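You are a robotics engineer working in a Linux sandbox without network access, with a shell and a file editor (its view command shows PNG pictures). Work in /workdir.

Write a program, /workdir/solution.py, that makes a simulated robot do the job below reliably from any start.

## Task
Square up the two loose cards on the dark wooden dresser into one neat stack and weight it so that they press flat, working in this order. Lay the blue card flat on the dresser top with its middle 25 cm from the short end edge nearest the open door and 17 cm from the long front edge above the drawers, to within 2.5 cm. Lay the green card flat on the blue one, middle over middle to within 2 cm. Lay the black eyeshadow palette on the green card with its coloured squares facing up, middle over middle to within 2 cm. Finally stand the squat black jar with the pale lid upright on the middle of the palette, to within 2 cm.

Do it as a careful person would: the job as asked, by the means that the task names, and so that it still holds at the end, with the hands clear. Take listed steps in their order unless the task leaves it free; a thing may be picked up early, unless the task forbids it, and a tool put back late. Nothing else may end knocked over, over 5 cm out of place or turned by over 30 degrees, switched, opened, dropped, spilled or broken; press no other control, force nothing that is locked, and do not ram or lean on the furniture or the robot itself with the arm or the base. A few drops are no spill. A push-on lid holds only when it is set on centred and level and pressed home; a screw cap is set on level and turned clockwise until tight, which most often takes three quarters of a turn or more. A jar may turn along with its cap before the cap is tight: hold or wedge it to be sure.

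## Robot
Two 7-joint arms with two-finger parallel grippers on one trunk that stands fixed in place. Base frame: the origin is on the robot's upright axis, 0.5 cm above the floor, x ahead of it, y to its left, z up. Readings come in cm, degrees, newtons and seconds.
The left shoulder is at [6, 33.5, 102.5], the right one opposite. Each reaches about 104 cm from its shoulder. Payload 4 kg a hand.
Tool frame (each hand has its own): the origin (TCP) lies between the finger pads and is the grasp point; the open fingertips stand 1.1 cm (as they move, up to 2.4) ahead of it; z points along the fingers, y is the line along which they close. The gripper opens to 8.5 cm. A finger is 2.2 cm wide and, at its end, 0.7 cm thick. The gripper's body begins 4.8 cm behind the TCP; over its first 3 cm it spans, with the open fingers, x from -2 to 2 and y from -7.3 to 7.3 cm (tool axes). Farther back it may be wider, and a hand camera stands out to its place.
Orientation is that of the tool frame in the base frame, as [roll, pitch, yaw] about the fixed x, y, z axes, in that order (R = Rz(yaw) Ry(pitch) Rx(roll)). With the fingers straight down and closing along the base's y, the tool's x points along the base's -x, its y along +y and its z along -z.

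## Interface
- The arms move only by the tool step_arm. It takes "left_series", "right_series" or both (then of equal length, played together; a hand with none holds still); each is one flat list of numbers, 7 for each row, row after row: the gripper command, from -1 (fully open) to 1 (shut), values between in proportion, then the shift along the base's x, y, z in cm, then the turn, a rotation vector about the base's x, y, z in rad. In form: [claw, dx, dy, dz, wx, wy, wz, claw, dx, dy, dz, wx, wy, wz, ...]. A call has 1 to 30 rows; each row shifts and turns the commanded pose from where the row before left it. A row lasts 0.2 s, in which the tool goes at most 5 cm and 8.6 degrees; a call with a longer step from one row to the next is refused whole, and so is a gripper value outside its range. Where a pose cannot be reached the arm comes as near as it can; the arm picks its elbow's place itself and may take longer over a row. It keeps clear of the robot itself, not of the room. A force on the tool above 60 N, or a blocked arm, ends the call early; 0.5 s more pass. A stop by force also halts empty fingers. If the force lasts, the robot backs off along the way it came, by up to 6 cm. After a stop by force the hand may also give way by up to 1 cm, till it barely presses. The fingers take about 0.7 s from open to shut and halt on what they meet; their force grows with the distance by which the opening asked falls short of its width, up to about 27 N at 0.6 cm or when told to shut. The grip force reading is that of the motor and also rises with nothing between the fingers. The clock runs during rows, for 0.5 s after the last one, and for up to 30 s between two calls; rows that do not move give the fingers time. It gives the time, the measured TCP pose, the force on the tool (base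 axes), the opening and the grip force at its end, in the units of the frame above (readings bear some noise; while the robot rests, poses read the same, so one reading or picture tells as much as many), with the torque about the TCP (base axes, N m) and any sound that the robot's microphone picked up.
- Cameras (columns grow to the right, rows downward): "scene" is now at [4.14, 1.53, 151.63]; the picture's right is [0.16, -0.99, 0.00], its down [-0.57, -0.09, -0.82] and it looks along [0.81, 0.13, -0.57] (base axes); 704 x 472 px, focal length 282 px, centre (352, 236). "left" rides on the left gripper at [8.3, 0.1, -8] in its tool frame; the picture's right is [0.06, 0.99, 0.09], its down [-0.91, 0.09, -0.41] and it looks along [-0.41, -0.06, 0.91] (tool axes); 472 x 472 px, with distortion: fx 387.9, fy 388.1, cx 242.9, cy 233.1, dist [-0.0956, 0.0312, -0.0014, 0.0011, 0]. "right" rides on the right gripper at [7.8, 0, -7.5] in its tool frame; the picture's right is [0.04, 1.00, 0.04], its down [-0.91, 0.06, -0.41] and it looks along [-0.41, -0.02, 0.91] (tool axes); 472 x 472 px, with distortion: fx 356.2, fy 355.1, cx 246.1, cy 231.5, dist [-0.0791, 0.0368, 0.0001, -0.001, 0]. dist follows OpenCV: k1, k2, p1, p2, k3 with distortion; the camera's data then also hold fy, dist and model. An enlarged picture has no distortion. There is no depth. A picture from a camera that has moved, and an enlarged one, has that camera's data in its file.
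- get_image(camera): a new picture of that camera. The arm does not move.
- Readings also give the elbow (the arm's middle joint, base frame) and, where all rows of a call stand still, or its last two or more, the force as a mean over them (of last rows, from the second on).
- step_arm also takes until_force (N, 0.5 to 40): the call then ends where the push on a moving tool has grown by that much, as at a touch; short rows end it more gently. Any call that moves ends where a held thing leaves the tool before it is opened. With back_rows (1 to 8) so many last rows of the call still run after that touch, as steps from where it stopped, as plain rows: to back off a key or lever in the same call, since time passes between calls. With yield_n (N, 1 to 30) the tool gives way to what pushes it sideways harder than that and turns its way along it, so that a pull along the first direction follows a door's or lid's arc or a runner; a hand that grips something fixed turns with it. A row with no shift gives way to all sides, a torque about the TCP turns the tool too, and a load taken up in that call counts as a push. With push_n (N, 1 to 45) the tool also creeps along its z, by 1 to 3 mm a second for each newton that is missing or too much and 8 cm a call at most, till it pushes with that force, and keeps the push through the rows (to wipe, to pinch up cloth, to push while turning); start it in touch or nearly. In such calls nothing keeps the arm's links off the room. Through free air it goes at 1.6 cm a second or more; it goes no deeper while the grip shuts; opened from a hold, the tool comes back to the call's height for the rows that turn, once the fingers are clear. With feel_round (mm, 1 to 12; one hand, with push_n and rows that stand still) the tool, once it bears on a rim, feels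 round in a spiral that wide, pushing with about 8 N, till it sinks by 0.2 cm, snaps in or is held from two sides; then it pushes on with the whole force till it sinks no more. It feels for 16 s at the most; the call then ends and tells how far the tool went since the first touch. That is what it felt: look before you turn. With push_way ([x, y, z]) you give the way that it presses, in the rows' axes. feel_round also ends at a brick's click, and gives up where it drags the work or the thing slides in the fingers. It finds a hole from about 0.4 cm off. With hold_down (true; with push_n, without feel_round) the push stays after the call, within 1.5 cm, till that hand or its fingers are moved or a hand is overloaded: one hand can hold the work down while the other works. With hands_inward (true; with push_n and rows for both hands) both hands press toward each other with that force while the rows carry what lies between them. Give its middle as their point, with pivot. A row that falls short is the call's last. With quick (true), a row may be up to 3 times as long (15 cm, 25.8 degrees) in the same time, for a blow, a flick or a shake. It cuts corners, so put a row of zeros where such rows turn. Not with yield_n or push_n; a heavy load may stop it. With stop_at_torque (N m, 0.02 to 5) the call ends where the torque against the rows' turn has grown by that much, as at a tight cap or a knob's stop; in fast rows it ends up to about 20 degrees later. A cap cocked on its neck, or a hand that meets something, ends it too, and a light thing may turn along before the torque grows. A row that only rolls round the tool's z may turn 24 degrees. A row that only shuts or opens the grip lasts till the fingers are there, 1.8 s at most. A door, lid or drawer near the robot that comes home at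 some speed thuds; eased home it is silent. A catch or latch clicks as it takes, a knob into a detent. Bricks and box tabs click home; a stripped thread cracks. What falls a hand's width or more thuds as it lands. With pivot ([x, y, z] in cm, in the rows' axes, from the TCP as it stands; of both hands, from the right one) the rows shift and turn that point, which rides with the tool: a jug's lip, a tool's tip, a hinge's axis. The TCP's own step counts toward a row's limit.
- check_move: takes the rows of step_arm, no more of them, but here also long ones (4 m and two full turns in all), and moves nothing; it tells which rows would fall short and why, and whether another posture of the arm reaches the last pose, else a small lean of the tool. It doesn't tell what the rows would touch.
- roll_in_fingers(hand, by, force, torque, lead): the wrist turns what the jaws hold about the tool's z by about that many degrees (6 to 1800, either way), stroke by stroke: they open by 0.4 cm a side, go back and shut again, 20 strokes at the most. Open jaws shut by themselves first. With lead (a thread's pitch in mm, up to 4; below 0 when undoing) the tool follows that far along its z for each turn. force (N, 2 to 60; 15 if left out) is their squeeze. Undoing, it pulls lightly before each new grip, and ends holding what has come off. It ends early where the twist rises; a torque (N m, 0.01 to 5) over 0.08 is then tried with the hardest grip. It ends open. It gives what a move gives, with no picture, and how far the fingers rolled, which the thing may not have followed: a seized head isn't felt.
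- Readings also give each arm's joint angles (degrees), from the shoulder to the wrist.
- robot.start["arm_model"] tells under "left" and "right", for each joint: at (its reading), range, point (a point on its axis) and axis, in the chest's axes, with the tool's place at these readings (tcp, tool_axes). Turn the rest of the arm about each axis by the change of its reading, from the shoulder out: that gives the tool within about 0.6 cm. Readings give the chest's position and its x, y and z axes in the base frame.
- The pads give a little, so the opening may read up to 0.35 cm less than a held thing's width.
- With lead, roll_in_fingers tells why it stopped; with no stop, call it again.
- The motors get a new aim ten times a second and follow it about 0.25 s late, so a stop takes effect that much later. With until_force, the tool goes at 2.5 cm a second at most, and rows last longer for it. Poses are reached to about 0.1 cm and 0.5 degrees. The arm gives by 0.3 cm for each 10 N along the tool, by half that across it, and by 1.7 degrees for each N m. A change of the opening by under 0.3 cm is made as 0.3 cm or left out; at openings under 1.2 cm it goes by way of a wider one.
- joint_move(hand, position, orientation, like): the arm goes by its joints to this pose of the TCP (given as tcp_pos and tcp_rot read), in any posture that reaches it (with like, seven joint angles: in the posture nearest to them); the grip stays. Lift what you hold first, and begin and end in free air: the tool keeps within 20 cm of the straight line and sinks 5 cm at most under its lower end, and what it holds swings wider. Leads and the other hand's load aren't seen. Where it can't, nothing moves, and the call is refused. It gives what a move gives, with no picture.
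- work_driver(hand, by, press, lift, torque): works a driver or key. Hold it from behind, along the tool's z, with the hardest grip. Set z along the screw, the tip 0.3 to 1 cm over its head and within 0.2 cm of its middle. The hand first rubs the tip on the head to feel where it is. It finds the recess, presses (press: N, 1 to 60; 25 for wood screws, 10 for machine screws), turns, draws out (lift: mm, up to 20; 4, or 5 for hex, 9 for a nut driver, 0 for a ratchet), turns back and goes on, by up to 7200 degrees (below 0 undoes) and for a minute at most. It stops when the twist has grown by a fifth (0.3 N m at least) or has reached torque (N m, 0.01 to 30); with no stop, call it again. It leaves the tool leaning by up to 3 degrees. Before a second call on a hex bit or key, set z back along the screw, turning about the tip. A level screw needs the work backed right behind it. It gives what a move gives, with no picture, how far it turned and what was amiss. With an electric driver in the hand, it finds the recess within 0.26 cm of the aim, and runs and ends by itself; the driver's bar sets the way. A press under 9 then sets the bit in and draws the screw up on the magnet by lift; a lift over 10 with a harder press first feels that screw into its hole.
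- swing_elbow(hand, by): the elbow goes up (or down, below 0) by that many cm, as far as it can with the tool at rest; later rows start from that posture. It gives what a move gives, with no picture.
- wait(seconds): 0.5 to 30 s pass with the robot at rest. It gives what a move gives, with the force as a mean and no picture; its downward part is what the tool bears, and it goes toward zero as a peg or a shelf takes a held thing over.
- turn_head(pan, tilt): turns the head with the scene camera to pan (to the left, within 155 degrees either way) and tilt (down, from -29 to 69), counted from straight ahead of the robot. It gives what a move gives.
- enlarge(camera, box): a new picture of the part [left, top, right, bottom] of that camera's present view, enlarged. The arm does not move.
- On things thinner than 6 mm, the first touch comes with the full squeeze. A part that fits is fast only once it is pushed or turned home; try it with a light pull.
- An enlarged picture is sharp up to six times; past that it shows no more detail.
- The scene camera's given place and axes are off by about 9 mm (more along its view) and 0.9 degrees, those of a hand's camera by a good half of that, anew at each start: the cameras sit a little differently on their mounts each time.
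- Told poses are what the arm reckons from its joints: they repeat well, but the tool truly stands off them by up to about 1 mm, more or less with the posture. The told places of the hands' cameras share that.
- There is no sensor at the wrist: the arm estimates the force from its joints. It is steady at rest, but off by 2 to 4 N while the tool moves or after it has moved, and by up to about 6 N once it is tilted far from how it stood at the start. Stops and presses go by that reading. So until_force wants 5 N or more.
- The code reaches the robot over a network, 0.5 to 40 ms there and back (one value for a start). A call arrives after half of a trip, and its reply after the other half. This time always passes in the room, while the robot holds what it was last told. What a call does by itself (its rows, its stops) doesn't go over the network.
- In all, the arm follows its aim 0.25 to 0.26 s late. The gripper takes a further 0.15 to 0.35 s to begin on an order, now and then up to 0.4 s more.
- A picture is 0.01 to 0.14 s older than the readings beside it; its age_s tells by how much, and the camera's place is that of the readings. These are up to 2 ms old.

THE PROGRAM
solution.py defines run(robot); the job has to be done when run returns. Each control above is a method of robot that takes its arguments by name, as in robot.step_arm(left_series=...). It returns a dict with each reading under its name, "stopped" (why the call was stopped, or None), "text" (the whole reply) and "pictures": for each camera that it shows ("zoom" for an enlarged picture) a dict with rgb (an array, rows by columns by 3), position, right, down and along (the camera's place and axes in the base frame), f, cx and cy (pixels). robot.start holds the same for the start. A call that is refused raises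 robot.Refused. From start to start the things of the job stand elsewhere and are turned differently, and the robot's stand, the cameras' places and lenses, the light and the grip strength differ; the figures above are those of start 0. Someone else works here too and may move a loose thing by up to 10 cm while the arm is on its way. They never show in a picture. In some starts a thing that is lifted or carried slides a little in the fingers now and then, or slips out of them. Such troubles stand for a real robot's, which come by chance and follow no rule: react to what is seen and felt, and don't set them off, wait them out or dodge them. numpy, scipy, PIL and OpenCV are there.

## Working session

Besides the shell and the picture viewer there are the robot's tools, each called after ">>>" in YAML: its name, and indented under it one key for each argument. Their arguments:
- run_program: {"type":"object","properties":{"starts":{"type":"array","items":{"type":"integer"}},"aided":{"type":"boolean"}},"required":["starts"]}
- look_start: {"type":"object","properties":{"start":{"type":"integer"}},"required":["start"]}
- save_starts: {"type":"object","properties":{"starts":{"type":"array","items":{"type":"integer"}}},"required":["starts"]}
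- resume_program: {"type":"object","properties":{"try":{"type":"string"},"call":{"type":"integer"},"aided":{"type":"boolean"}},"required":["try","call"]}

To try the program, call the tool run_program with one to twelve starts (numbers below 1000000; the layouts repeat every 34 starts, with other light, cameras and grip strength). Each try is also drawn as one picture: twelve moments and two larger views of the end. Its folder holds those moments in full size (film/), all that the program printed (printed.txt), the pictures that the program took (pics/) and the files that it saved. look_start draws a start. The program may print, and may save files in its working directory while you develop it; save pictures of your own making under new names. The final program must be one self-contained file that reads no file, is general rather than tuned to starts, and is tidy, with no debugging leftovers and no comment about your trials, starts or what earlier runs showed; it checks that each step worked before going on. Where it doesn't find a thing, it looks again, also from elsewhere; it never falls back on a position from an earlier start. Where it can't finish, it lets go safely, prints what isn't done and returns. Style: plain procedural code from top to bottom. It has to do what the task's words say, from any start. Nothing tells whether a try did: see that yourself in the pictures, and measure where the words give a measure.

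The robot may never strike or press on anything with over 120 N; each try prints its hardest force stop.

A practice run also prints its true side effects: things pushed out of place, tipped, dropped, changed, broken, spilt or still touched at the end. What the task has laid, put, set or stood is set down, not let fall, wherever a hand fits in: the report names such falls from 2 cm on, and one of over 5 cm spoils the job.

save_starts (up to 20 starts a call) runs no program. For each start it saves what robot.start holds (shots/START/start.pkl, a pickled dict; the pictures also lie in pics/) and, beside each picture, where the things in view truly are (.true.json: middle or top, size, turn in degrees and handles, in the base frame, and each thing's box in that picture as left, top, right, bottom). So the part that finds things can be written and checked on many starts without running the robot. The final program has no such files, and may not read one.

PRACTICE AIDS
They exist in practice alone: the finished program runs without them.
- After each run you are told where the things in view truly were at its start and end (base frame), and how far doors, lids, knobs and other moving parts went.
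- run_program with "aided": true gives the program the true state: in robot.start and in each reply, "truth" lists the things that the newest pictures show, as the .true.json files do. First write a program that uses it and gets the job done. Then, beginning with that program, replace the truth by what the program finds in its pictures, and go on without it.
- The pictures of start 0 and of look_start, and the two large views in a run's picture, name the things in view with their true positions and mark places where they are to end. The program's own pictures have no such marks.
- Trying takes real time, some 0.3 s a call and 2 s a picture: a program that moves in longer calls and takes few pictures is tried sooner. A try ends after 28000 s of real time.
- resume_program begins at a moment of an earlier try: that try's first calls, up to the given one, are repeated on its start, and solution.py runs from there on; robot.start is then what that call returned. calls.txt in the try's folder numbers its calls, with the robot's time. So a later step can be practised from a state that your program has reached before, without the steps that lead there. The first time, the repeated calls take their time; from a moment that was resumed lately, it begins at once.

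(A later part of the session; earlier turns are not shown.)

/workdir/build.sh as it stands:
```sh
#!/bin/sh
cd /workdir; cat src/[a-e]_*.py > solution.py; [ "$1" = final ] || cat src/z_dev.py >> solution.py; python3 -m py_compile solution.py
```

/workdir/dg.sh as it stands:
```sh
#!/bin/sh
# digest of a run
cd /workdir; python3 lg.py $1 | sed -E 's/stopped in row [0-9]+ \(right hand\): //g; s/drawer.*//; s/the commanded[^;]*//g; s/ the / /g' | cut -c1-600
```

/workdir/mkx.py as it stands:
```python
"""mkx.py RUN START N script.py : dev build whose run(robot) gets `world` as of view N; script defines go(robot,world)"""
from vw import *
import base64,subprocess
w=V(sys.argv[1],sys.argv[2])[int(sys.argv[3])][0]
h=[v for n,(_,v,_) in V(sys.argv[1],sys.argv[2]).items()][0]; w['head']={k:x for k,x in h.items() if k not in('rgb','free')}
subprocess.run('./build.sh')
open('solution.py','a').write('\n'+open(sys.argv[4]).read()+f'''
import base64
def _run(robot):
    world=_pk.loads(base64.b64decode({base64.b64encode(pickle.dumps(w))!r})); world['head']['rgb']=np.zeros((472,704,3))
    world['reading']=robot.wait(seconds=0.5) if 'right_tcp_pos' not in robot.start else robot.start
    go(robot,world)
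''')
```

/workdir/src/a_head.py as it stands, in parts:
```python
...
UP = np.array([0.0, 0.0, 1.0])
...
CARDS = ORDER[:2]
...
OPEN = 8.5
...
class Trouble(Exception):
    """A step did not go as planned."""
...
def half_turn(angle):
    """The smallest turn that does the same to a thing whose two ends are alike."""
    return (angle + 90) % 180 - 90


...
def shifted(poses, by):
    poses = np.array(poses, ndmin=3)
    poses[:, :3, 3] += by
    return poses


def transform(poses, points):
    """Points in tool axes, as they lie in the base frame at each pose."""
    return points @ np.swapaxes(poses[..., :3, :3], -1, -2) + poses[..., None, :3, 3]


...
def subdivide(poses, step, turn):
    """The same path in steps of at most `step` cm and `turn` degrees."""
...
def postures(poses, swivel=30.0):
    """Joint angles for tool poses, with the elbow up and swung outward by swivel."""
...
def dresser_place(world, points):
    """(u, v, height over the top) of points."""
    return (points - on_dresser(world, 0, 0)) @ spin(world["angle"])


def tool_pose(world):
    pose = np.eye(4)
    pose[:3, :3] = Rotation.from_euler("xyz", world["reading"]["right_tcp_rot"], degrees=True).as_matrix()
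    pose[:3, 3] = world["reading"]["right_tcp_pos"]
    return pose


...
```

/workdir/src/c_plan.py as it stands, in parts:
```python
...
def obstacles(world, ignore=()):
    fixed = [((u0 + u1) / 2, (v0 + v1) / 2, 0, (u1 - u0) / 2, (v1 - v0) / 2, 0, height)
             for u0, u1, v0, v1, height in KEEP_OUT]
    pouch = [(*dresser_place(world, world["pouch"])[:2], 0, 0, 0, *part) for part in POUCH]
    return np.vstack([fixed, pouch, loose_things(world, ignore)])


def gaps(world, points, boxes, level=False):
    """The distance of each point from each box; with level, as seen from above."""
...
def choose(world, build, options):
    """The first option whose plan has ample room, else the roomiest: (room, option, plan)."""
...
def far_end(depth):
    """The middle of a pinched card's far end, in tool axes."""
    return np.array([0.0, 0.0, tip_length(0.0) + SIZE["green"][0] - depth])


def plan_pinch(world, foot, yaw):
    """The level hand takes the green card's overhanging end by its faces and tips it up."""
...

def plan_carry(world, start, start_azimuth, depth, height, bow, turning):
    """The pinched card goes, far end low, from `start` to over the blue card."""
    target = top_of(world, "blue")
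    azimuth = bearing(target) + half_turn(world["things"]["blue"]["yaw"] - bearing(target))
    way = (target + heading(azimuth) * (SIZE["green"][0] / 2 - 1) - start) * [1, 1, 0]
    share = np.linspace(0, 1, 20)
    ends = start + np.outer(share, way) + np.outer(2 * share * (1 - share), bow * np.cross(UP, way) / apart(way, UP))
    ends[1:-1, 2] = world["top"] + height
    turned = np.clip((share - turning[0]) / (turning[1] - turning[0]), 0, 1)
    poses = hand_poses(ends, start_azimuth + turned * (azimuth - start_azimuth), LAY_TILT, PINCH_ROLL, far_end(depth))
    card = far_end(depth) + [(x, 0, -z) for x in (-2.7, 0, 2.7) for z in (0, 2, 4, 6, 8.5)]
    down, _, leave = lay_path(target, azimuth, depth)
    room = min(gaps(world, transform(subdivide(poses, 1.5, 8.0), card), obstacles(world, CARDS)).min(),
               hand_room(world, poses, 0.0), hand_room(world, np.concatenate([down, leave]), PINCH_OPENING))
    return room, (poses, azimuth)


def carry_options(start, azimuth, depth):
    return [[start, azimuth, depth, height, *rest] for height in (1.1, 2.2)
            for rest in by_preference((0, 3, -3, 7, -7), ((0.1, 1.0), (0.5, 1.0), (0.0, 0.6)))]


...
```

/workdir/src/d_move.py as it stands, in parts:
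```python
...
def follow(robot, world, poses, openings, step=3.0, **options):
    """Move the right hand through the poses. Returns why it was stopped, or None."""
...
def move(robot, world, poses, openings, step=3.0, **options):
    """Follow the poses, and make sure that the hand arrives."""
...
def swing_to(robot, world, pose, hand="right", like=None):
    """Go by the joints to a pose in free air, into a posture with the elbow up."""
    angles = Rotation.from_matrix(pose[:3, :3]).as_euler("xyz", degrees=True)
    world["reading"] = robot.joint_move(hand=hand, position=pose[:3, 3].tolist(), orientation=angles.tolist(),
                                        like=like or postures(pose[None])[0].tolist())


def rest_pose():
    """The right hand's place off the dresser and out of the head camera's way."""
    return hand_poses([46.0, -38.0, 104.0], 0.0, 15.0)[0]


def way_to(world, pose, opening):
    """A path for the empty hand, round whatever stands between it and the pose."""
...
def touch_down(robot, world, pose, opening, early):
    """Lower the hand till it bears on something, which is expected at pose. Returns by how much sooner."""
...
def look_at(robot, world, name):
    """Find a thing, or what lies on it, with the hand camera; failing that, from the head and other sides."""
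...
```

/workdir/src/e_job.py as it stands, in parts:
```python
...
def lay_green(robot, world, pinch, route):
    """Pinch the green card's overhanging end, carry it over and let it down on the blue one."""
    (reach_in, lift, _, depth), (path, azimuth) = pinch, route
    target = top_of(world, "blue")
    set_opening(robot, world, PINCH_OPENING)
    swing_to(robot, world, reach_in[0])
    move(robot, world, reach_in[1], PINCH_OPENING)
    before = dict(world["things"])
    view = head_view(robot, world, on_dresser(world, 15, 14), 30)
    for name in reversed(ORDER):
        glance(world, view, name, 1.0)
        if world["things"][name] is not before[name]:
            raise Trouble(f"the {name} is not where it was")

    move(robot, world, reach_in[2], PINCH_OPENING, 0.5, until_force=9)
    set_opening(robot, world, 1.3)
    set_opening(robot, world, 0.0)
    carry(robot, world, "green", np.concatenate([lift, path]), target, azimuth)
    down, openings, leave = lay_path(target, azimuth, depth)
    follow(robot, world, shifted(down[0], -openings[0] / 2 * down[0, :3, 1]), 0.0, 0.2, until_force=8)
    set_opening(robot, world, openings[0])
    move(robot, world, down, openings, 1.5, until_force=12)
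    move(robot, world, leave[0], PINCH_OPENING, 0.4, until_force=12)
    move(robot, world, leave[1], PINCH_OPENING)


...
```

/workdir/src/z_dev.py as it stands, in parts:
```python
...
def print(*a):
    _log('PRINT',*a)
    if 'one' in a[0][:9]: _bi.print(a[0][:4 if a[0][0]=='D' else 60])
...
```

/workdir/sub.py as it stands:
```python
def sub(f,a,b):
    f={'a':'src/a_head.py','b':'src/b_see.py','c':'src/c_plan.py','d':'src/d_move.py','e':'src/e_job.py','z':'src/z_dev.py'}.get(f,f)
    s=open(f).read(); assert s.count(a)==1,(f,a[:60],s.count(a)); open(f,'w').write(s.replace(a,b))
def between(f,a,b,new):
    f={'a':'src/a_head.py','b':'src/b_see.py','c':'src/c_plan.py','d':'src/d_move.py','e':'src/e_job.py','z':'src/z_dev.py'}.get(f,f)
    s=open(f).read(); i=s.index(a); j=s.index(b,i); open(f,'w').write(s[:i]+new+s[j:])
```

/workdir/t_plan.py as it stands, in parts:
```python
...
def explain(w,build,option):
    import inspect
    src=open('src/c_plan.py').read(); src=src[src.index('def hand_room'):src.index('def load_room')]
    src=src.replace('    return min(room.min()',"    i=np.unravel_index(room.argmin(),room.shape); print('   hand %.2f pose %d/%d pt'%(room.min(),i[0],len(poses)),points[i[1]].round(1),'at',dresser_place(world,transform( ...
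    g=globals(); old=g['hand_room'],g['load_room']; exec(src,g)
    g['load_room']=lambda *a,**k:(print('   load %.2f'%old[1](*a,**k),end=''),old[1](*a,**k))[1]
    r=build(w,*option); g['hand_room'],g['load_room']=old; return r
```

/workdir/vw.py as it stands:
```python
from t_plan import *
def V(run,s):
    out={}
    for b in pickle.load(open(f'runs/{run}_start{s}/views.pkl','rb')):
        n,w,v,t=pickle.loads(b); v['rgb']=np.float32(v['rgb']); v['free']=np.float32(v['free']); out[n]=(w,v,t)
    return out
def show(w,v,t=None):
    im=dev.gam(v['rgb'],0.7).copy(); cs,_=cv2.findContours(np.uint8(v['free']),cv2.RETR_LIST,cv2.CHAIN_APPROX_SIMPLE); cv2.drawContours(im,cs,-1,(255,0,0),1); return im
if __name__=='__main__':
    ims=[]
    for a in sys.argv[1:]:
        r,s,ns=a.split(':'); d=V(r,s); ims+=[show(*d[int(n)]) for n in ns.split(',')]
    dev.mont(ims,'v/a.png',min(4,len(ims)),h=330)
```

```bash
cd /workdir && python3 lg.py 032 151 69 85 x y | grep '^#' | cut -c1-150; echo; python3 lg.py 032 150 61 74 x y | cut -c1-160
```

```text
#69 enlarge exp[80.5 -15.5 78.3] -67/90 exp[72.9 2.8 78.3] -138/90 eye[87.6 -26.1 78.9] -160/0 bod[62.7 -14.0 81.6] -145/0
#70 step_arm 144.8 1 [] [73.04 0.82 84.22] F [4.1 -0.3 1.0] w 3.84 0.0 q [ 31 54 -9 78 72 31 -93] 
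#71 step_arm 146.5 3 ['until_force'] [72.93 0.87 81.63] F [1.4 1.9 -0.6] w 3.84 0.0 q [ 32 56 -8 78 76 29 -98] 
#72 step_arm 148.9 18 ['until_force'] [73.0 0.9 80.8] F [2.2 -0.3 1.6] w 3.84 0.4 q [ 32 57 -7 78 77 29 -99] stopped in row 10 (right hand): the force
#73 step_arm 152.3 14 ['push_n' 'until_force'] [68.92 3.08 80.71] F [6.4 -0.6 9.5] w 3.84 0.3 q [ 20 53 -17 92 124 13 -117] 
#74 step_arm 153.8 5 [] [68.31 3.06 91.14] F [4.0 -0.2 1.0] w 3.84 0.0 q [ 45 42 25 90 116 -17 -126] 
#75 step_arm 154.5 1 [] [68.75 3.1 91.71] F [3.0 -0.6 0.0] w 3.84 0.1 q [ 46 42 27 89 117 -18 -128] 
#76 step_arm 158.4 17 [] [45.9 -38.03 103.96] F [2.5 -0.4 -1.7] w 8.48 0.1 q [ 66 19 96 108 151 -63 -141] 
#77 joint_move 168.3 0 [] [46.0 -38.02 103.93] F [2.3 1.3 -0.7] w 8.48 0.0 q [ 98 -21 87 108 27 60 -19] 
#78 step_arm 171.8 14 [] [63.58 0.33 94.02] F [2.4 0.3 1.1] w 8.48 0.0 q [175 -65 94 76 79 77 -44] {'right hand out of reach approached as far as the 
#79 step_arm 172.5 2 [] [63.64 0.31 94.0] F [2.2 0.6 0.6] w 8.48 0.1 q [175 -65 94 76 79 76 -44] {'right hand out of reach approached as far as the ar
#80 step_arm 173.2 1 [] [63.64 0.31 93.99] F [2.2 0.6 0.6] w 8.48 0.1 q [175 -65 94 76 79 76 -44] 
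#81 step_arm 173.9 2 [] [63.76 0.4 93.99] F [3.1 -0.1 0.6] w 8.48 0.2 q [176 -65 94 75 79 77 -44] {'right hand out of reach approached as far as the a
#82 step_arm 174.7 2 [] [63.76 0.4 93.99] F [3.1 -0.1 0.6] w 8.48 0.0 q [175 -65 94 75 79 77 -44] {'right hand out of reach approached as far as the a
#83 step_arm 175.4 1 [] [63.76 0.4 94.0] F [3.1 -0.1 0.6] w 8.48 0.1 q [175 -65 94 75 79 77 -44] 
#84 step_arm 176.4 2 [] [63.93 0.42 94.01] F [1.8 0.0 -0.2] w 8.48 0.0 q [175 -65 94 76 79 76 -44] {'right hand out of reach approached as far as the 
#85 step_arm 177.1 2 [] [63.9 0.46 93.96] F [1.3 -0.1 0.4] w 8.48 0.1 q [175 -65 94 76 79 76 -44] {'right hand out of reach approached as far as the a

#61 get_image exp[82.7 -0.4 77.6] -83/90 exp[72.2 16.3 77.6] -132/90 eye[85.8 -10.6 78.2] -133/0 bod[67.9 -0.8 80.9] -118/0
 find right blue r13 ok score 0.99 [82.7 -0.41 77.55] 7.1 sup 1.00 seen 1.00 sc 1.008 (0.5s)
#62 enlarge exp[82.7 -0.4 77.6] -83/90 exp[72.2 16.3 77.6] -132/90 eye[85.8 -10.6 78.2] -133/0 bod[67.9 -0.8 80.9] -118/0
 choose plan_transfer 1.09 ['palette' [84.1 -1.2 77.6] 32.3 0 0 24 2.0 0.4] (0.0s)
 choose plan_stack 1.09 [10] (0.0s)
 choose plan_slide 1.39 ['blue' [84.1 -1.2 77.6] 32.3 0.0 0.0] (0.0s)
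#63 step_arm 164.6 3 [] [85.11 -0.17 91.15] F [-2.2 -1.1 0.5] w 8.47 0.1 q [ 18 66 -32 35 47 53 -32] 
#64 step_arm 168.2 8 ['until_force'] [85.2 -0.1 83.56] F [-1.7 0.4 -0.2] w 8.53 0.2 q [ 18 72 -32 35 50 50 -34] 
#65 get_image exp[82.7 -0.4 77.6] -83/90 exp[72.2 16.3 77.6] -132/90 eye[85.8 -10.6 78.2] -133/0 bod[67.9 -0.8 80.9] -118/0
 find right blue r2 ok score 0.85 [82.67 -0.4 77.55] 7.1 sup 1.00 seen 0.60 sc 1.010 (0.3s)
#66 enlarge exp[82.7 -0.4 77.6] -83/90 exp[72.2 16.3 77.6] -132/90 eye[85.8 -10.6 78.2] -133/0 bod[67.9 -0.8 80.9] -118/0
#67 step_arm 171.9 1 [] [85.22 -0.11 83.59] F [-1.5 0.3 -0.1] w 3.77 0.0 q [ 18 72 -32 35 50 50 -34] 
#68 step_arm 173.5 3 ['until_force'] [85.2 -0.13 81.17] F [-2.1 -1.0 1.1] w 3.77 0.1 q [ 17 73 -32 37 50 47 -36] 
#69 step_arm 176.3 19 ['until_force'] [85.28 -0.11 80.14] F [-0.1 0.2 1.1] w 3.77 0.3 q [ 18 74 -31 36 50 47 -35] stopped in row 11 (right hand): the force on t
 touch_down 0.01 (3.4s)
#70 step_arm 177.6 13 ['push_n' 'until_force'] [85.15 -0.08 80.12] F [0.3 0.7 -0.2] w 3.77 0.0 q [ 18 74 -31 37 50 46 -36] stopped in row 4 (right hand): the fo
PRINT At the blue: stopped in row 4 (right hand): the force on the tool passed its limit at 60 N (the readings are from after the stop); the commanded pose is n
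#71 step_arm 178.9 1 [] [85.15 -0.09 80.1] F [0.2 0.7 -0.4] w 5.77 0.1 q [ 18 74 -31 37 50 46 -36] {'stops so far': '1 the hardest at 60 N'}
#72 step_arm 181.0 4 [] [82.02 -1.26 91.62] F [-3.3 0.6 -1.1] w 5.77 0.1 q [ 16 61 -32 45 46 52 -35] {'stops so far': '1 the hardest at 60 N'}
#73 step_arm 182.1 3 [] [77.91 -1.46 92.77] F [-1.3 -0.2 -0.2] w 8.53 0.0 q [ 13 62 -40 38 40 66 -14] {'stops so far': '1 the hardest at 60 N'}
#74 get_image exp[82.7 -0.4 77.6] -83/90 exp[72.2 16.3 77.6] -132/90 eye[85.8 -10.6 78.2] -133/0 bod[67.9 -0.8 80.9] -118/0
 find right blue r13 ok score 0.99 [82.76 -0.4 77.55] 7.1 sup 1.00 seen 1.00 sc 1.007 (0.6s)
```

```bash
cd /workdir; cat > x3.py <<'E'
def go(robot,world):
    if tool_pose(world)[2,3]<90:
        p=tool_pose(world); out=[]
        for k in range(24):
            n=(1,2,3,4,6,8)[k%6]
            s=follow(robot,world,[p]*n,3.8,0.7,push_n=9,push_way=[0,0,-1]); r=world['reading']
            out.append('%d:%.0f%s'%(n,r['right_wrist_force'][2],'!' if s else ''))
            p=shifted(p,[0.03,-0.02,0])[0]
            move(robot,world,shifted(p,UP),3.8,1.0); touch_down(robot,world,p,3.8,0.5)
        _bi.print(*out); return
    for k in range(3):
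        try: swing_to(robot,world,rest_pose())
        except robot.Refused as e: _bi.print(str(e)[:200])
        _bi.print(world['reading']['t'],np.round(world['reading']['right_joint angles']))
    _bi.print(postures(rest_pose()[None]).round())
E
python3 mkx.py 032 150 65 x3.py
```

```text
(no output)
```

>>> resume_program:
  try: "032_start150"
  call: 69

```text
start 150: the program ran to its end; ended at 315 s after 90 calls; force stops 0; side effects: the hand isn't clear of old card; picture: runs/033_start150/film.png
truly, at the start (base frame, cm): expired card middle [68.5, 10.4, 77.6], turned -131.0 degrees; expired card middle [72.2, 16.3, 77.6], turned -132.0 degrees; eyeshadow palette middle [85.8, -10.6, 78.2], turned -133.0 degrees; body butter jar middle [67.9, -0.8, 80.9], turned -118.0 degrees; lid middle [67.9, -0.8, 84.0], turned -118.0 degrees; lipstick middle [78.7, 21.0, 82.2], turned -104.0 degrees; lipstick pouch middle [78.3, 20.3, 80.4], turned -104.0 degrees; shower cap middle [85.0, 28.4, 82.2], turned -131.0 degrees; hair tint bowl middle [85.3, 28.5, 80.3], turned -131.0 degrees; body lotion tube middle [91.1, 17.8, 86.8], turned -138.0 degrees
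truly, at the end (base frame, cm): expired card middle [81.5, -1.2, 77.6], turned -83.0 degrees; expired card middle [72.2, 16.3, 77.6], turned -132.0 degrees; eyeshadow palette middle [85.8, -10.6, 78.2], turned -133.0 degrees; body butter jar middle [67.9, -0.8, 80.9], turned -118.0 degrees; lid middle [67.9, -0.8, 84.0], turned -118.0 degrees; body lotion tube middle [91.1, 17.8, 86.8], turned -138.0 degrees; dresser top left drawer middle [87.3, -9.7, 61.6], slid to 0.0 (shut 0.0, open 30.6); lipstick pouch middle [78.3, 20.3, 80.4], turned -104.0 degrees; lipstick middle [78.7, 21.0, 82.2], turned -104.0 degrees; hair tint bowl middle [85.3, 28.5, 80.3], turned -131.0 degrees; shower cap middle [85.0, 28.4, 82.2], turned -131.0 degrees; paper bag middle [108.4, -28.5, 95.2], turned -131.0 degrees; dresser middle left drawer middle [87.3, -9.7, 38.7], slid to 0.0 (shut 0.0, open 30.6)
truly, parts that move: dresser top left drawer slides from 0 (shut) to 306 (open) mm: 0 at the start, 0 to 0 on the way, 0 at the end; dresser middle left drawer slides from 0 (shut) to 306 (open) mm: 0 at the start, 0 to 0 on the way, 0 at the end
1:4 2:4 3:7 4:8 6:9 8:9 1:2 2:5 3:6 4:7 6:8 8:8 1:3 2:6 3:7 4:7 6:8 8:8 1:2 2:5 3:7 4:7 6:9 8:9
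```

>>> resume_program:
  try: "032_start151"
  call: 76

```text
start 151: the program ran to its end; ended at 172 s after 3 calls; force stops 0; side effects: none; picture: runs/034_start151/film.png
truly, at the start (base frame, cm): expired card middle [66.3, -1.6, 78.3], turned -135.0 degrees; expired card middle [72.9, 2.8, 78.3], turned -138.0 degrees; eyeshadow palette middle [84.6, -20.9, 78.9], turned -138.0 degrees; body butter jar middle [62.7, -14.0, 81.6], turned -145.0 degrees; lid middle [62.7, -14.0, 84.7], turned -145.0 degrees; lipstick middle [80.5, 4.5, 82.9], turned -136.0 degrees; lipstick pouch middle [79.8, 4.1, 81.1], turned -136.0 degrees
truly, at the end (base frame, cm): expired card middle [80.5, -15.5, 78.3], turned -67.0 degrees; expired card middle [67.8, 4.6, 78.3], turned -110.0 degrees; eyeshadow palette middle [87.6, -26.1, 78.9], turned -160.0 degrees; body butter jar middle [62.7, -14.0, 81.6], turned -145.0 degrees; lid middle [62.7, -14.0, 84.7], turned -145.0 degrees
truly, parts that move: dresser top left drawer slides from 0 (shut) to 306 (open) mm: 0 at the start, 0 to 0 on the way, 0 at the end; dresser middle left drawer slides from 0 (shut) to 306 (open) mm: 0 at the start, 0 to 0 on the way, 0 at the end
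170.8 [-74.  21. -85. 105.  28.  60. -20.]
171.5 [-74.  21. -85. 105.  28.  60. -20.]
172.2 [-74.  21. -85. 105.  28.  60. -20.]
[[-77.  21. -91. 106.  27.  61. -21.]]
```

```bash
cd /workdir && python3 - <<'E'
from sub import *
between('d','def travel(','def touch_down(','''def contorted(world):
    """Whether a joint has bent over backward, or the elbow has swung inward."""
    joints = world["reading"]["right_joint angles"]
    return min(joints[1::2]) < 0 or joints[2] > 40


def travel(robot, world, pose, opening):
    """Take the empty hand to a pose; a contorted arm is first set right off the dresser."""
    for rise in (0, 4, 8, 0):
        if contorted(world):
            follow(robot, world, way_to(world, rest_pose(), opening), opening)
            swing_to(robot, world, shifted(rest_pose(), rise * UP)[0])
    move(robot, world, way_to(world, pose, opening), opening, 3.5)


''')
E
cat > x3.py <<'E'
def go(robot,world):
    def rep(t): _bi.print(t,world['reading']['t'],np.round(world['reading']['right_joint angles']))
    look_at(robot,world,'green'); rep('a')
    for like in ([66,19,96,108,151,-63,-141],[98,-21,87,108,27,60,-19],[-74,21,-85,105,-152,-60,160],[66,19,96,108,-27,60,20],[66,19,96,108,151,-63,-141]):
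        travel(robot,world,rest_pose(),OPEN)
        try:
            swing_to(robot,world,rest_pose(),like=like); rep(' bad')
            travel(robot,world,rest_pose(),OPEN); rep('good')
        except Exception as e: _bi.print(repr(e)[:150])
E
python3 mkx.py 032 151 69 x3.py
```

```text
(no output)
```

>>> resume_program:
  try: "032_start151"
  call: 79

```text
start 151: the program ran to its end; ended at 294 s after 30 calls; force stops 0; side effects: none; picture: runs/035_start151/film.png
truly, at the start (base frame, cm): expired card middle [66.3, -1.6, 78.3], turned -135.0 degrees; expired card middle [72.9, 2.8, 78.3], turned -138.0 degrees; eyeshadow palette middle [84.6, -20.9, 78.9], turned -138.0 degrees; body butter jar middle [62.7, -14.0, 81.6], turned -145.0 degrees; lid middle [62.7, -14.0, 84.7], turned -145.0 degrees; lipstick middle [80.5, 4.5, 82.9], turned -136.0 degrees; lipstick pouch middle [79.8, 4.1, 81.1], turned -136.0 degrees
truly, at the end (base frame, cm): expired card middle [80.5, -15.5, 78.3], turned -67.0 degrees; expired card middle [67.8, 4.6, 78.3], turned -110.0 degrees; eyeshadow palette middle [87.6, -26.1, 78.9], turned -160.0 degrees; body butter jar middle [62.7, -14.0, 81.6], turned -145.0 degrees; lid middle [62.7, -14.0, 84.7], turned -145.0 degrees
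truly, parts that move: dresser top left drawer slides from 0 (shut) to 306 (open) mm: 0 at the start, 0 to 0 on the way, 0 at the end
a 178.6 [ 11.  55. -56.  60.  53.  64. -29.]
 bad 194.9 [  65.   21.   98.  108.  148.  -65. -138.]
good 208.4 [-74.  21. -85. 104.  27.  60. -19.]
 bad 217.3 [ 98. -20.  88. 107.  26.  60. -18.]
good 227.2 [-74.  21. -85. 104.  27.  60. -18.]
 bad 239.9 [ -73.   24.  -88.  104. -149.  -62.  158.]
good 253.4 [-74.  21. -85. 104.  27.  60. -18.]
 bad 262.5 [ 64.  12.  88. 108. -20.  59.  30.]
good 272.2 [-73.  21. -84. 104.  27.  61. -18.]
 bad 282.1 [  64.   21.   97.  108.  148.  -65. -137.]
good 294.1 [-74.  21. -85. 105.  26.  60. -18.]
goal [ 80.5 -15.6  78.2]
```

```bash
cd /workdir && grep -h joint_move runs/03[12]*/log.txt | grep -v -E '^#[12] ' | sed -E 's/.* q \[([^]]*)\].*/\1/' | python3 -c "
import sys,numpy as np
A=np.loadtxt(sys.stdin); A=A[A[:,1]>30]; print(len(A),A.min(0),A.max(0))"; python3 - <<'E'
from sub import *
sub('e','''    swing_to(robot, world, reach_in[0])
''','''    swing_to(robot, world, reach_in[0])
    if contorted(world):
        raise Trouble("the arm came to the edge in a contorted posture")
''')
E
./build.sh
```

```text
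22 [ 43.  72. -28.  48. 109. 100. -62.] [ 61.  84. -25.  91. 118. 108. -37.]
```

>>> run_program:
  starts: [159,160,161,162,163,164,165,166,167,168,169,185]
  aided: true

```text
start 159: the program ran to its end; ended at 255 s after 131 calls; force stops 0; side effects: none; picture: runs/036_start159/film.png
truly, at the start (base frame, cm): expired card middle [67.3, 6.3, 78.3], turned -131.0 degrees; expired card middle [70.5, 12.3, 78.3], turned -127.0 degrees; eyeshadow palette middle [86.4, -13.5, 78.9], turned -125.0 degrees; body butter jar middle [65.2, -5.7, 81.7], turned -111.0 degrees; lid middle [65.2, -5.7, 84.7], turned -111.0 degrees; lipstick middle [77.4, 17.2, 82.9], turned -105.0 degrees; lipstick pouch middle [77.0, 16.4, 81.2], turned -105.0 degrees; shower cap middle [82.4, 25.4, 82.9], turned -129.0 degrees; hair tint bowl middle [82.7, 25.4, 81.1], turned -129.0 degrees; body lotion tube middle [86.7, 12.3, 87.5], turned -118.0 degrees
truly, at the end (base frame, cm): expired card middle [82.7, -3.7, 78.3], turned 151.0 degrees; expired card middle [82.5, -4.2, 78.4], turned -29.0 degrees; eyeshadow palette middle [82.6, -4.1, 79.1], turned -118.0 degrees; body butter jar middle [82.6, -4.1, 83.2], turned -115.0 degrees
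truly, parts that move: dresser top left drawer slides from 0 (shut) to 306 (open) mm: 0 at the start, 0 to 0 on the way, 0 at the end; dresser middle left drawer slides from 0 (shut) to 306 (open) mm: 0 at the start, 0 to 0 on the way, 0 at the end
Done
goal [82.8 -4.4 78.3]

start 160: the program ran to its end; ended at 287 s after 136 calls; force stops 0; side effects: none; picture: runs/036_start160/film.png
truly, at the start (base frame, cm): expired card middle [70.7, 4.2, 77.5], turned -125.0 degrees; expired card middle [74.6, 10.2, 77.5], turned -128.0 degrees; eyeshadow palette middle [91.1, -12.8, 78.1], turned -125.0 degrees; body butter jar middle [71.6, -8.6, 80.9], turned -137.0 degrees; lid middle [71.6, -8.6, 83.9], turned -137.0 degrees; lipstick middle [80.2, 14.8, 82.1], turned -87.0 degrees; lipstick pouch middle [80.1, 14.0, 80.4], turned -87.0 degrees; shower cap middle [87.2, 22.6, 82.1], turned -130.0 degrees; hair tint bowl middle [87.5, 22.7, 80.3], turned -130.0 degrees; body lotion tube middle [92.2, 10.6, 86.7], turned -143.0 degrees
truly, at the end (base frame, cm): expired card middle [86.8, -6.7, 77.5], turned -62.0 degrees; expired card middle [86.6, -6.8, 77.6], turned -61.0 degrees; eyeshadow palette middle [86.5, -6.6, 78.3], turned -159.0 degrees; body butter jar middle [86.6, -6.6, 82.4], turned -139.0 degrees
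truly, parts that move: dresser top left drawer slides from 0 (shut) to 306 (open) mm: 0 at the start, 0 to 0 on the way, 0 at the end; dresser middle left drawer slides from 0 (shut) to 306 (open) mm: 0 at the start, 0 to 0 on the way, 0 at the end
Done
goal [87.1 -7.1 77.4]

start 161: the program ran to its end; ended at 356 s after 167 calls; force stops 0; side effects: none; picture: runs/036_start161/film.png
truly, at the start (base frame, cm): expired card middle [66.8, 7.3, 77.4], turned -129.0 degrees; expired card middle [70.9, 12.8, 77.4], turned -129.0 degrees; eyeshadow palette middle [84.7, -11.1, 78.0], turned -134.0 degrees; body butter jar middle [67.5, -4.4, 80.8], turned -129.0 degrees; lid middle [67.5, -4.4, 83.8], turned -129.0 degrees; lipstick middle [78.2, 17.0, 82.0], turned -124.0 degrees; lipstick pouch middle [77.5, 16.5, 80.3], turned -124.0 degrees; shower cap middle [83.1, 25.3, 82.0], turned -128.0 degrees; body lotion tube middle [85.7, 12.0, 86.6], turned -150.0 degrees; hair tint bowl middle [83.4, 25.4, 80.2], turned -128.0 degrees
truly, at the end (base frame, cm): expired card middle [84.3, -4.1, 77.4], turned -59.0 degrees; expired card middle [84.0, -4.3, 77.5], turned -59.0 degrees; eyeshadow palette middle [83.9, -4.2, 78.2], turned -149.0 degrees; body butter jar middle [84.1, -4.3, 82.3], turned -134.0 degrees
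truly, parts that move: dresser top left drawer slides from 0 (shut) to 306 (open) mm: 0 at the start, 0 to 0 on the way, 0 at the end; dresser middle left drawer slides from 0 (shut) to 306 (open) mm: 0 at the start, 0 to 0 on the way, 0 at the end
Done
goal [83.6 -4.3 77.4]

start 162: the program ran to its end; ended at 296 s after 168 calls; force stops 0; side effects: none; picture: runs/036_start162/film.png
truly, at the start (base frame, cm): expired card middle [71.0, 4.6, 77.3], turned -129.0 degrees; expired card middle [75.5, 9.1, 77.3], turned -131.0 degrees; eyeshadow palette middle [84.3, -17.5, 77.9], turned -131.0 degrees; body butter jar middle [71.1, -9.1, 80.6], turned -136.0 degrees; lid middle [71.1, -9.1, 83.7], turned -136.0 degrees; lipstick middle [84.1, 11.6, 81.9], turned -115.0 degrees; lipstick pouch middle [83.6, 11.0, 80.1], turned -115.0 degrees; shower cap middle [86.1, 22.4, 81.9], turned -144.0 degrees; hair tint bowl middle [86.4, 22.4, 80.0], turned -144.0 degrees
truly, at the end (base frame, cm): expired card middle [87.2, -7.0, 77.3], turned -93.0 degrees; expired card middle [87.0, -7.0, 77.4], turned -93.0 degrees; eyeshadow palette middle [87.3, -7.1, 78.1], turned 177.0 degrees; body butter jar middle [87.0, -7.0, 82.1], turned -137.0 degrees
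truly, parts that move: dresser top left drawer slides from 0 (shut) to 306 (open) mm: 0 at the start, 0 to 0 on the way, 0 at the end; dresser middle left drawer slides from 0 (shut) to 306 (open) mm: 0 at the start, 0 to 0 on the way, 0 at the end
Done
goal [87.4 -7.3 77.3]

start 163: the program ran to its end; ended at 318 s after 154 calls; force stops 0; side effects: none; picture: runs/036_start163/film.png
truly, at the start (base frame, cm): expired card middle [63.1, 0.4, 77.4], turned -135.0 degrees; expired card middle [69.6, 4.6, 77.4], turned -139.0 degrees; eyeshadow palette middle [82.7, -19.1, 78.0], turned -134.0 degrees; body butter jar middle [64.3, -12.5, 80.7], turned -123.0 degrees; lid middle [64.3, -12.5, 83.8], turned -123.0 degrees; lipstick middle [79.2, 6.9, 82.0], turned -105.0 degrees; lipstick pouch middle [78.8, 6.2, 80.2], turned -105.0 degrees; shower cap middle [82.4, 17.2, 82.0], turned -135.0 degrees; hair tint bowl middle [82.7, 17.3, 80.1], turned -135.0 degrees; body lotion tube middle [87.0, 5.7, 86.6], turned -121.0 degrees
truly, at the end (base frame, cm): expired card middle [80.1, -11.8, 77.4], turned -46.0 degrees; expired card middle [79.7, -11.9, 77.5], turned -46.0 degrees; eyeshadow palette middle [79.7, -12.0, 78.2], turned -136.0 degrees; body butter jar middle [79.7, -12.0, 82.2], turned -126.0 degrees
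truly, parts that move: dresser top left drawer slides from 0 (shut) to 306 (open) mm: 0 at the start, 0 to 0 on the way, 0 at the end; dresser middle left drawer slides from 0 (shut) to 306 (open) mm: 0 at the start, 0 to 0 on the way, 0 at the end
Done
goal [ 79.8 -12.2  77.4]

start 164: the program ran to its end; ended at 332 s after 159 calls; force stops 0; side effects: none; picture: runs/036_start164/film.png
truly, at the start (base frame, cm): expired card middle [71.7, 2.8, 79.0], turned -132.0 degrees; expired card middle [77.7, 8.1, 79.0], turned -129.0 degrees; eyeshadow palette middle [90.5, -15.6, 79.6], turned -135.0 degrees; body butter jar middle [73.1, -8.2, 82.3], turned -153.0 degrees; lid middle [73.1, -8.2, 85.4], turned -153.0 degrees; lipstick middle [86.3, 10.6, 83.6], turned -121.0 degrees; lipstick pouch middle [85.7, 10.0, 81.8], turned -121.0 degrees; body lotion tube middle [91.3, 5.1, 88.2], turned -97.0 degrees; shower cap middle [90.8, 20.8, 83.6], turned -133.0 degrees; hair tint bowl middle [91.1, 20.8, 81.7], turned -133.0 degrees
truly, at the end (base frame, cm): expired card middle [89.4, -9.1, 79.0], turned -63.0 degrees; expired card middle [88.9, -9.2, 79.1], turned -64.0 degrees; eyeshadow palette middle [89.0, -9.3, 79.8], turned -154.0 degrees; body butter jar middle [88.9, -9.3, 83.8], turned -157.0 degrees
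truly, parts that move: dresser top left drawer slides from 0 (shut) to 306 (open) mm: 0 at the start, 0 to 0 on the way, 0 at the end; dresser middle left drawer slides from 0 (shut) to 306 (open) mm: 0 at the start, 0 to 0 on the way, 0 at the end
Done
goal [88.7 -8.8 79. ]

start 165: the program ran to its end; ended at 231 s after 122 calls; force stops 0; side effects: none; picture: runs/036_start165/film.png
truly, at the start (base frame, cm): expired card middle [68.1, -4.7, 77.4], turned -145.0 degrees; expired card middle [75.1, 0.6, 77.4], turned -141.0 degrees; eyeshadow palette middle [74.9, -27.1, 78.0], turned -144.0 degrees; body butter jar middle [65.3, -14.2, 80.7], turned -149.0 degrees; lid middle [65.3, -14.2, 83.8], turned -149.0 degrees
truly, at the end (base frame, cm): expired card middle [83.0, -17.6, 77.4], turned -79.0 degrees; expired card middle [71.1, 3.2, 77.4], turned -118.0 degrees; eyeshadow palette middle [74.9, -27.1, 78.0], turned -144.0 degrees; body butter jar middle [65.3, -14.2, 80.7], turned -149.0 degrees; lid middle [65.3, -14.2, 83.8], turned -149.0 degrees
truly, parts that move: dresser top left drawer slides from 0 (shut) to 306 (open) mm: 0 at the start, 0 to 0 on the way, 0 at the end; dresser middle left drawer slides from 0 (shut) to 306 (open) mm: 0 at the start, 0 to 0 on the way, 0 at the end
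Not done: green, palette, jar not in place.
goal [ 82.6 -17.5  77.3]

start 166: the program ran to its end; ended at 308 s after 165 calls; force stops 0; side effects: none; picture: runs/036_start166/film.png
truly, at the start (base frame, cm): expired card middle [67.2, 3.1, 77.1], turned -137.0 degrees; expired card middle [73.4, 7.7, 77.1], turned -133.0 degrees; eyeshadow palette middle [85.5, -22.1, 77.7], turned -127.0 degrees; body butter jar middle [66.8, -10.5, 80.5], turned -131.0 degrees; lid middle [66.8, -10.5, 83.5], turned -131.0 degrees; lipstick middle [78.5, 13.0, 81.7], turned -131.0 degrees; lipstick pouch middle [77.8, 12.5, 80.0], turned -131.0 degrees; shower cap middle [84.7, 19.3, 81.7], turned -133.0 degrees; hair tint bowl middle [85.0, 19.3, 79.9], turned -133.0 degrees; body lotion tube middle [86.1, 5.9, 86.3], turned -133.0 degrees
truly, at the end (base frame, cm): expired card middle [82.8, -10.3, 77.1], turned -66.0 degrees; expired card middle [82.5, -10.3, 77.2], turned -66.0 degrees; eyeshadow palette middle [82.5, -10.2, 77.9], turned -156.0 degrees; body butter jar middle [82.6, -10.3, 82.0], turned -135.0 degrees
truly, parts that move: dresser top left drawer slides from 0 (shut) to 306 (open) mm: 0 at the start, 0 to 0 on the way, 0 at the end; dresser middle left drawer slides from 0 (shut) to 306 (open) mm: 0 at the start, 0 to 0 on the way, 0 at the end
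Done
goal [ 82.7 -10.4  77.1]

start 167: the program ran to its end; ended at 310 s after 159 calls; force stops 0; side effects: none; picture: runs/036_start167/film.png
truly, at the start (base frame, cm): expired card middle [69.5, 1.7, 78.9], turned -135.0 degrees; expired card middle [74.3, 5.8, 78.9], turned -139.0 degrees; eyeshadow palette middle [83.9, -19.6, 79.5], turned -132.0 degrees; body butter jar middle [68.5, -11.4, 82.3], turned -150.0 degrees; lid middle [68.5, -11.4, 85.3], turned -150.0 degrees
truly, at the end (base frame, cm): expired card middle [84.9, -11.3, 78.9], turned -64.0 degrees; expired card middle [84.6, -11.1, 79.0], turned -65.0 degrees; eyeshadow palette middle [84.7, -11.1, 79.7], turned -155.0 degrees; body butter jar middle [84.7, -11.2, 83.8], turned -154.0 degrees
truly, parts that move: dresser top left drawer slides from 0 (shut) to 306 (open) mm: 0 at the start, 0 to 0 on the way, 0 at the end; dresser middle left drawer slides from 0 (shut) to 306 (open) mm: 0 at the start, 0 to 0 on the way, 0 at the end
Done
goal [ 84.2 -11.5  79. ]

start 168: the program ran to its end; ended at 359 s after 196 calls; force stops 0; side effects: none; picture: runs/036_start168/film.png
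truly, at the start (base frame, cm): expired card middle [68.2, -7.5, 78.4], turned -138.0 degrees; expired card middle [73.1, -0.8, 78.4], turned -141.0 degrees; eyeshadow palette middle [84.6, -24.4, 79.0], turned -138.0 degrees; body butter jar middle [64.5, -18.6, 81.7], turned -137.0 degrees; lid middle [64.5, -18.6, 84.8], turned -137.0 degrees; lipstick middle [80.0, 3.6, 83.0], turned -128.0 degrees; lipstick pouch middle [79.3, 3.0, 81.2], turned -128.0 degrees; shower cap middle [86.8, 8.9, 83.0], turned -138.0 degrees; hair tint bowl middle [87.1, 9.0, 81.1], turned -138.0 degrees; body lotion tube middle [89.8, -3.8, 87.6], turned -149.0 degrees
truly, at the end (base frame, cm): expired card middle [82.3, -20.2, 78.4], turned -77.0 degrees; expired card middle [82.2, -20.3, 78.5], turned -77.0 degrees; eyeshadow palette middle [82.2, -20.3, 79.2], turned -167.0 degrees; body butter jar middle [82.2, -20.4, 83.2], turned -142.0 degrees; lid middle [82.2, -20.4, 86.3], turned -142.0 degrees
truly, parts that move: dresser top left drawer slides from 0 (shut) to 306 (open) mm: 0 at the start, 0 to 0 on the way, 0 at the end; dresser middle left drawer slides from 0 (shut) to 306 (open) mm: 0 at the start, 0 to 0 on the way, 0 at the end
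Done
goal [ 82.6 -20.3  78.4]

start 169: the program ran to its end; ended at 279 s after 131 calls; force stops 0; side effects: none; picture: runs/036_start169/film.png
truly, at the start (base frame, cm): expired card middle [67.8, 1.2, 79.0], turned -137.0 degrees; expired card middle [72.1, 6.0, 79.0], turned -131.0 degrees; eyeshadow palette middle [85.3, -23.2, 79.6], turned -129.0 degrees; body butter jar middle [67.3, -10.7, 82.3], turned -125.0 degrees; lid middle [67.3, -10.7, 85.4], turned -125.0 degrees; lipstick middle [80.7, 7.4, 83.6], turned -159.0 degrees; lipstick pouch middle [79.9, 7.3, 81.8], turned -159.0 degrees
truly, at the end (base frame, cm): expired card middle [83.6, -11.3, 79.0], turned 142.0 degrees; expired card middle [83.4, -11.2, 79.1], turned -38.0 degrees; eyeshadow palette middle [83.4, -11.3, 79.8], turned -128.0 degrees; body butter jar middle [83.5, -11.4, 83.8], turned -130.0 degrees
truly, parts that move: dresser top left drawer slides from 0 (shut) to 306 (open) mm: 0 at the start, 0 to 0 on the way, 0 at the end; dresser middle left drawer slides from 0 (shut) to 306 (open) mm: 0 at the start, 0 to 0 on the way, 0 at the end
Done
goal [ 83.6 -11.7  78.9]

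start 185: the program ran to its end; ended at 287 s after 130 calls; force stops 0; side effects: none; picture: runs/036_start185/film.png
truly, at the start (base frame, cm): expired card middle [66.3, -1.6, 78.3], turned -135.0 degrees; expired card middle [72.9, 2.8, 78.3], turned -138.0 degrees; eyeshadow palette middle [84.6, -20.9, 78.9], turned -138.0 degrees; body butter jar middle [62.7, -14.0, 81.6], turned -145.0 degrees; lid middle [62.7, -14.0, 84.7], turned -145.0 degrees; lipstick middle [80.5, 4.5, 82.9], turned -136.0 degrees; lipstick pouch middle [79.8, 4.1, 81.1], turned -136.0 degrees
truly, at the end (base frame, cm): expired card middle [80.5, -15.4, 78.3], turned -48.0 degrees; expired card middle [80.1, -15.7, 78.4], turned -48.0 degrees; eyeshadow palette middle [80.2, -15.7, 79.1], turned -138.0 degrees; body butter jar middle [80.4, -15.7, 83.1], turned -151.0 degrees; lid middle [80.4, -15.7, 86.2], turned -151.0 degrees
truly, parts that move: dresser top left drawer slides from 0 (shut) to 306 (open) mm: 0 at the start, 0 to 0 on the way, 0 at the end; dresser middle left drawer slides from 0 (shut) to 306 (open) mm: 0 at the start, 0 to 0 on the way, 0 at the end
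Done
goal [ 80.3 -15.7  78.2]
```

```bash
cd /workdir && ./dg.sh 036
```

```text
159 | 
160 | #33 blue: held thing left tool; ; carry=0.32; #105 touch 0.71; 
161 | #44 blue: palette had to be set aside.; #51 blue: blue is not where it was.; 
162 | #35 blue: jar slid in fingers.; #66 blue: jar had to be set aside.; 
163 | 
164 | #44 blue: palette had to be set aside.; 
165 | carry=0.10; carry=0.10; carry=0.10; carry=0.10; #104 green: there is no room for hand.; carry=0.12; carry=0.12; carry=0.12; carry=0.12; #108 green: there is no room for hand.; carry=0.10; carry=0.10; carry=0.10; carry=0.10; #112 green: there is no room for hand.; carry=0.09; carry=0.09; carry=0.09; carry=0.09; #116 green: there is no room for hand.; carry=0.08; carry=0.08; carry=0.08; carry=0.08; #120 green: there is no room for hand.; #122 Not done: green, palette, jar not in place.; 
166 | #24 blue: blue is not where it was.; 
167 | #44 blue: palette had to be set aside.; 
168 | #46 blue: palette had to be set aside.; #53 blue: blue is not where it was.; carry=0.34; 
169 | 
185 | #75 palette: palette is not where it was.; 
```

```bash
cd /workdir; cat > /tmp/a.py <<'E'
import sys; sys.path.insert(0,'/workdir')
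from vw import *
import re
for s in ('165','160','168'):
    d=V('036',s); L=open(f'runs/036_start{s}/log.txt').read(); k=int(re.findall(r'#(\d+)',L[:L.index('plan_carry')])[-1])
    w=d[k][0]; g=w['things']['green']; b=w['things']['blue']
    room,(ri,lift,az,depth)=plan_pinch(w,g['foot'],g['yaw'])
    opts=carry_options(transform(lift[-1],far_end(depth))[0],az,depth)
    r,o,p=choose(w,plan_carry,opts)
    print(s,k,'green',dresser_place(w,g['foot']).round(1),round(az-w['angle']),'pinch %.2f'%room,'blue',dresser_place(w,b['foot']).round(1),round(half_turn(b['yaw']-w['angle'])),'carry %.2f'%r,o[3:],'pouch',dresser_place(w,w['pouch']).round(1))
    explain(w,plan_carry,o)
    card=far_end(depth)+[(x,0,-z) for x in (-2.7,0,2.7) for z in (0,2,4,6,8.5)]
    print('   card',gaps(w,transform(subdivide(p[0],1.5,8.0),card),obstacles(w,CARDS)).min(axis=(0,1)).round(1))
E
python3 /tmp/a.py | cut -c1-230
```

```text
165 104 green [ 1.7 21.1  0. ] 23 pinch 0.87 blue [25.4 17.2  0. ] 62 carry 0.10 [1.1, -3, (0.1, 1.0)] pouch [ 7.6 29.   0. ]
   hand 2.04 pose 13/20 pt [-1.5 -5.4 -4.6] at [13.2  9.4  9.1] box [11.5  5.6  7.1] reach 67.1 j [73. 42.] tilt 37
   hand 1.56 pose 13/20 pt [ 1.5 -6.7 -7.6] at [16.4  3.4  5.7] box [11.5  5.6  7.1] reach 58.7 j [31. 43.] tilt 37
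   card [ 4.5  0.5  2.8 15.  16.8 23.7  0.1  0.8  7.   6.1]
160 68 green [ 1.5 19.2  0. ] 17 pinch 1.49 blue [24.5 17.1  0. ] 68 carry 0.32 [1.1, 0, (0.1, 1.0)] pouch [ 6.2 28.6  0. ]
   hand 1.67 pose 14/20 pt [-1.5 -5.4 -4.6] at [14.7  9.5  8.8] box [14.   5.9  7.1] reach 70.0 j [75. 84.] tilt 37
   hand 0.32 pose 14/20 pt [ 1.5 -6.  -4.6] at [17.8  4.4  5.6] box [14.   5.9  7.1] reach 65.8 j [33. 85.] tilt 37
   card [ 6.9  1.1  2.6 17.4 17.6 24.7  1.9  2.6  1.9  5.6]
168 129 green [ 1.6 21.1  0. ] 21 pinch 1.05 blue [24.8 17.   0. ] 61 carry 0.34 [1.1, -3, (0.1, 1.0)] pouch [ 5.6 30.   0. ]
   hand 2.07 pose 13/20 pt [-1.5 -6.4 -5.6] at [11.6  8.4  9.2] box [11.6  4.8  7.1] reach 63.8 j [70. 49.] tilt 37
   hand 0.34 pose 13/20 pt [ 1.5 -6.7 -7.6] at [15.5  3.4  5.7] box [11.6  4.8  7.1] reach 58.0 j [29. 50.] tilt 37
   card [ 4.6  0.6  3.1 15.1 17.4 24.2  1.1  1.8  7.3  6.6]
```

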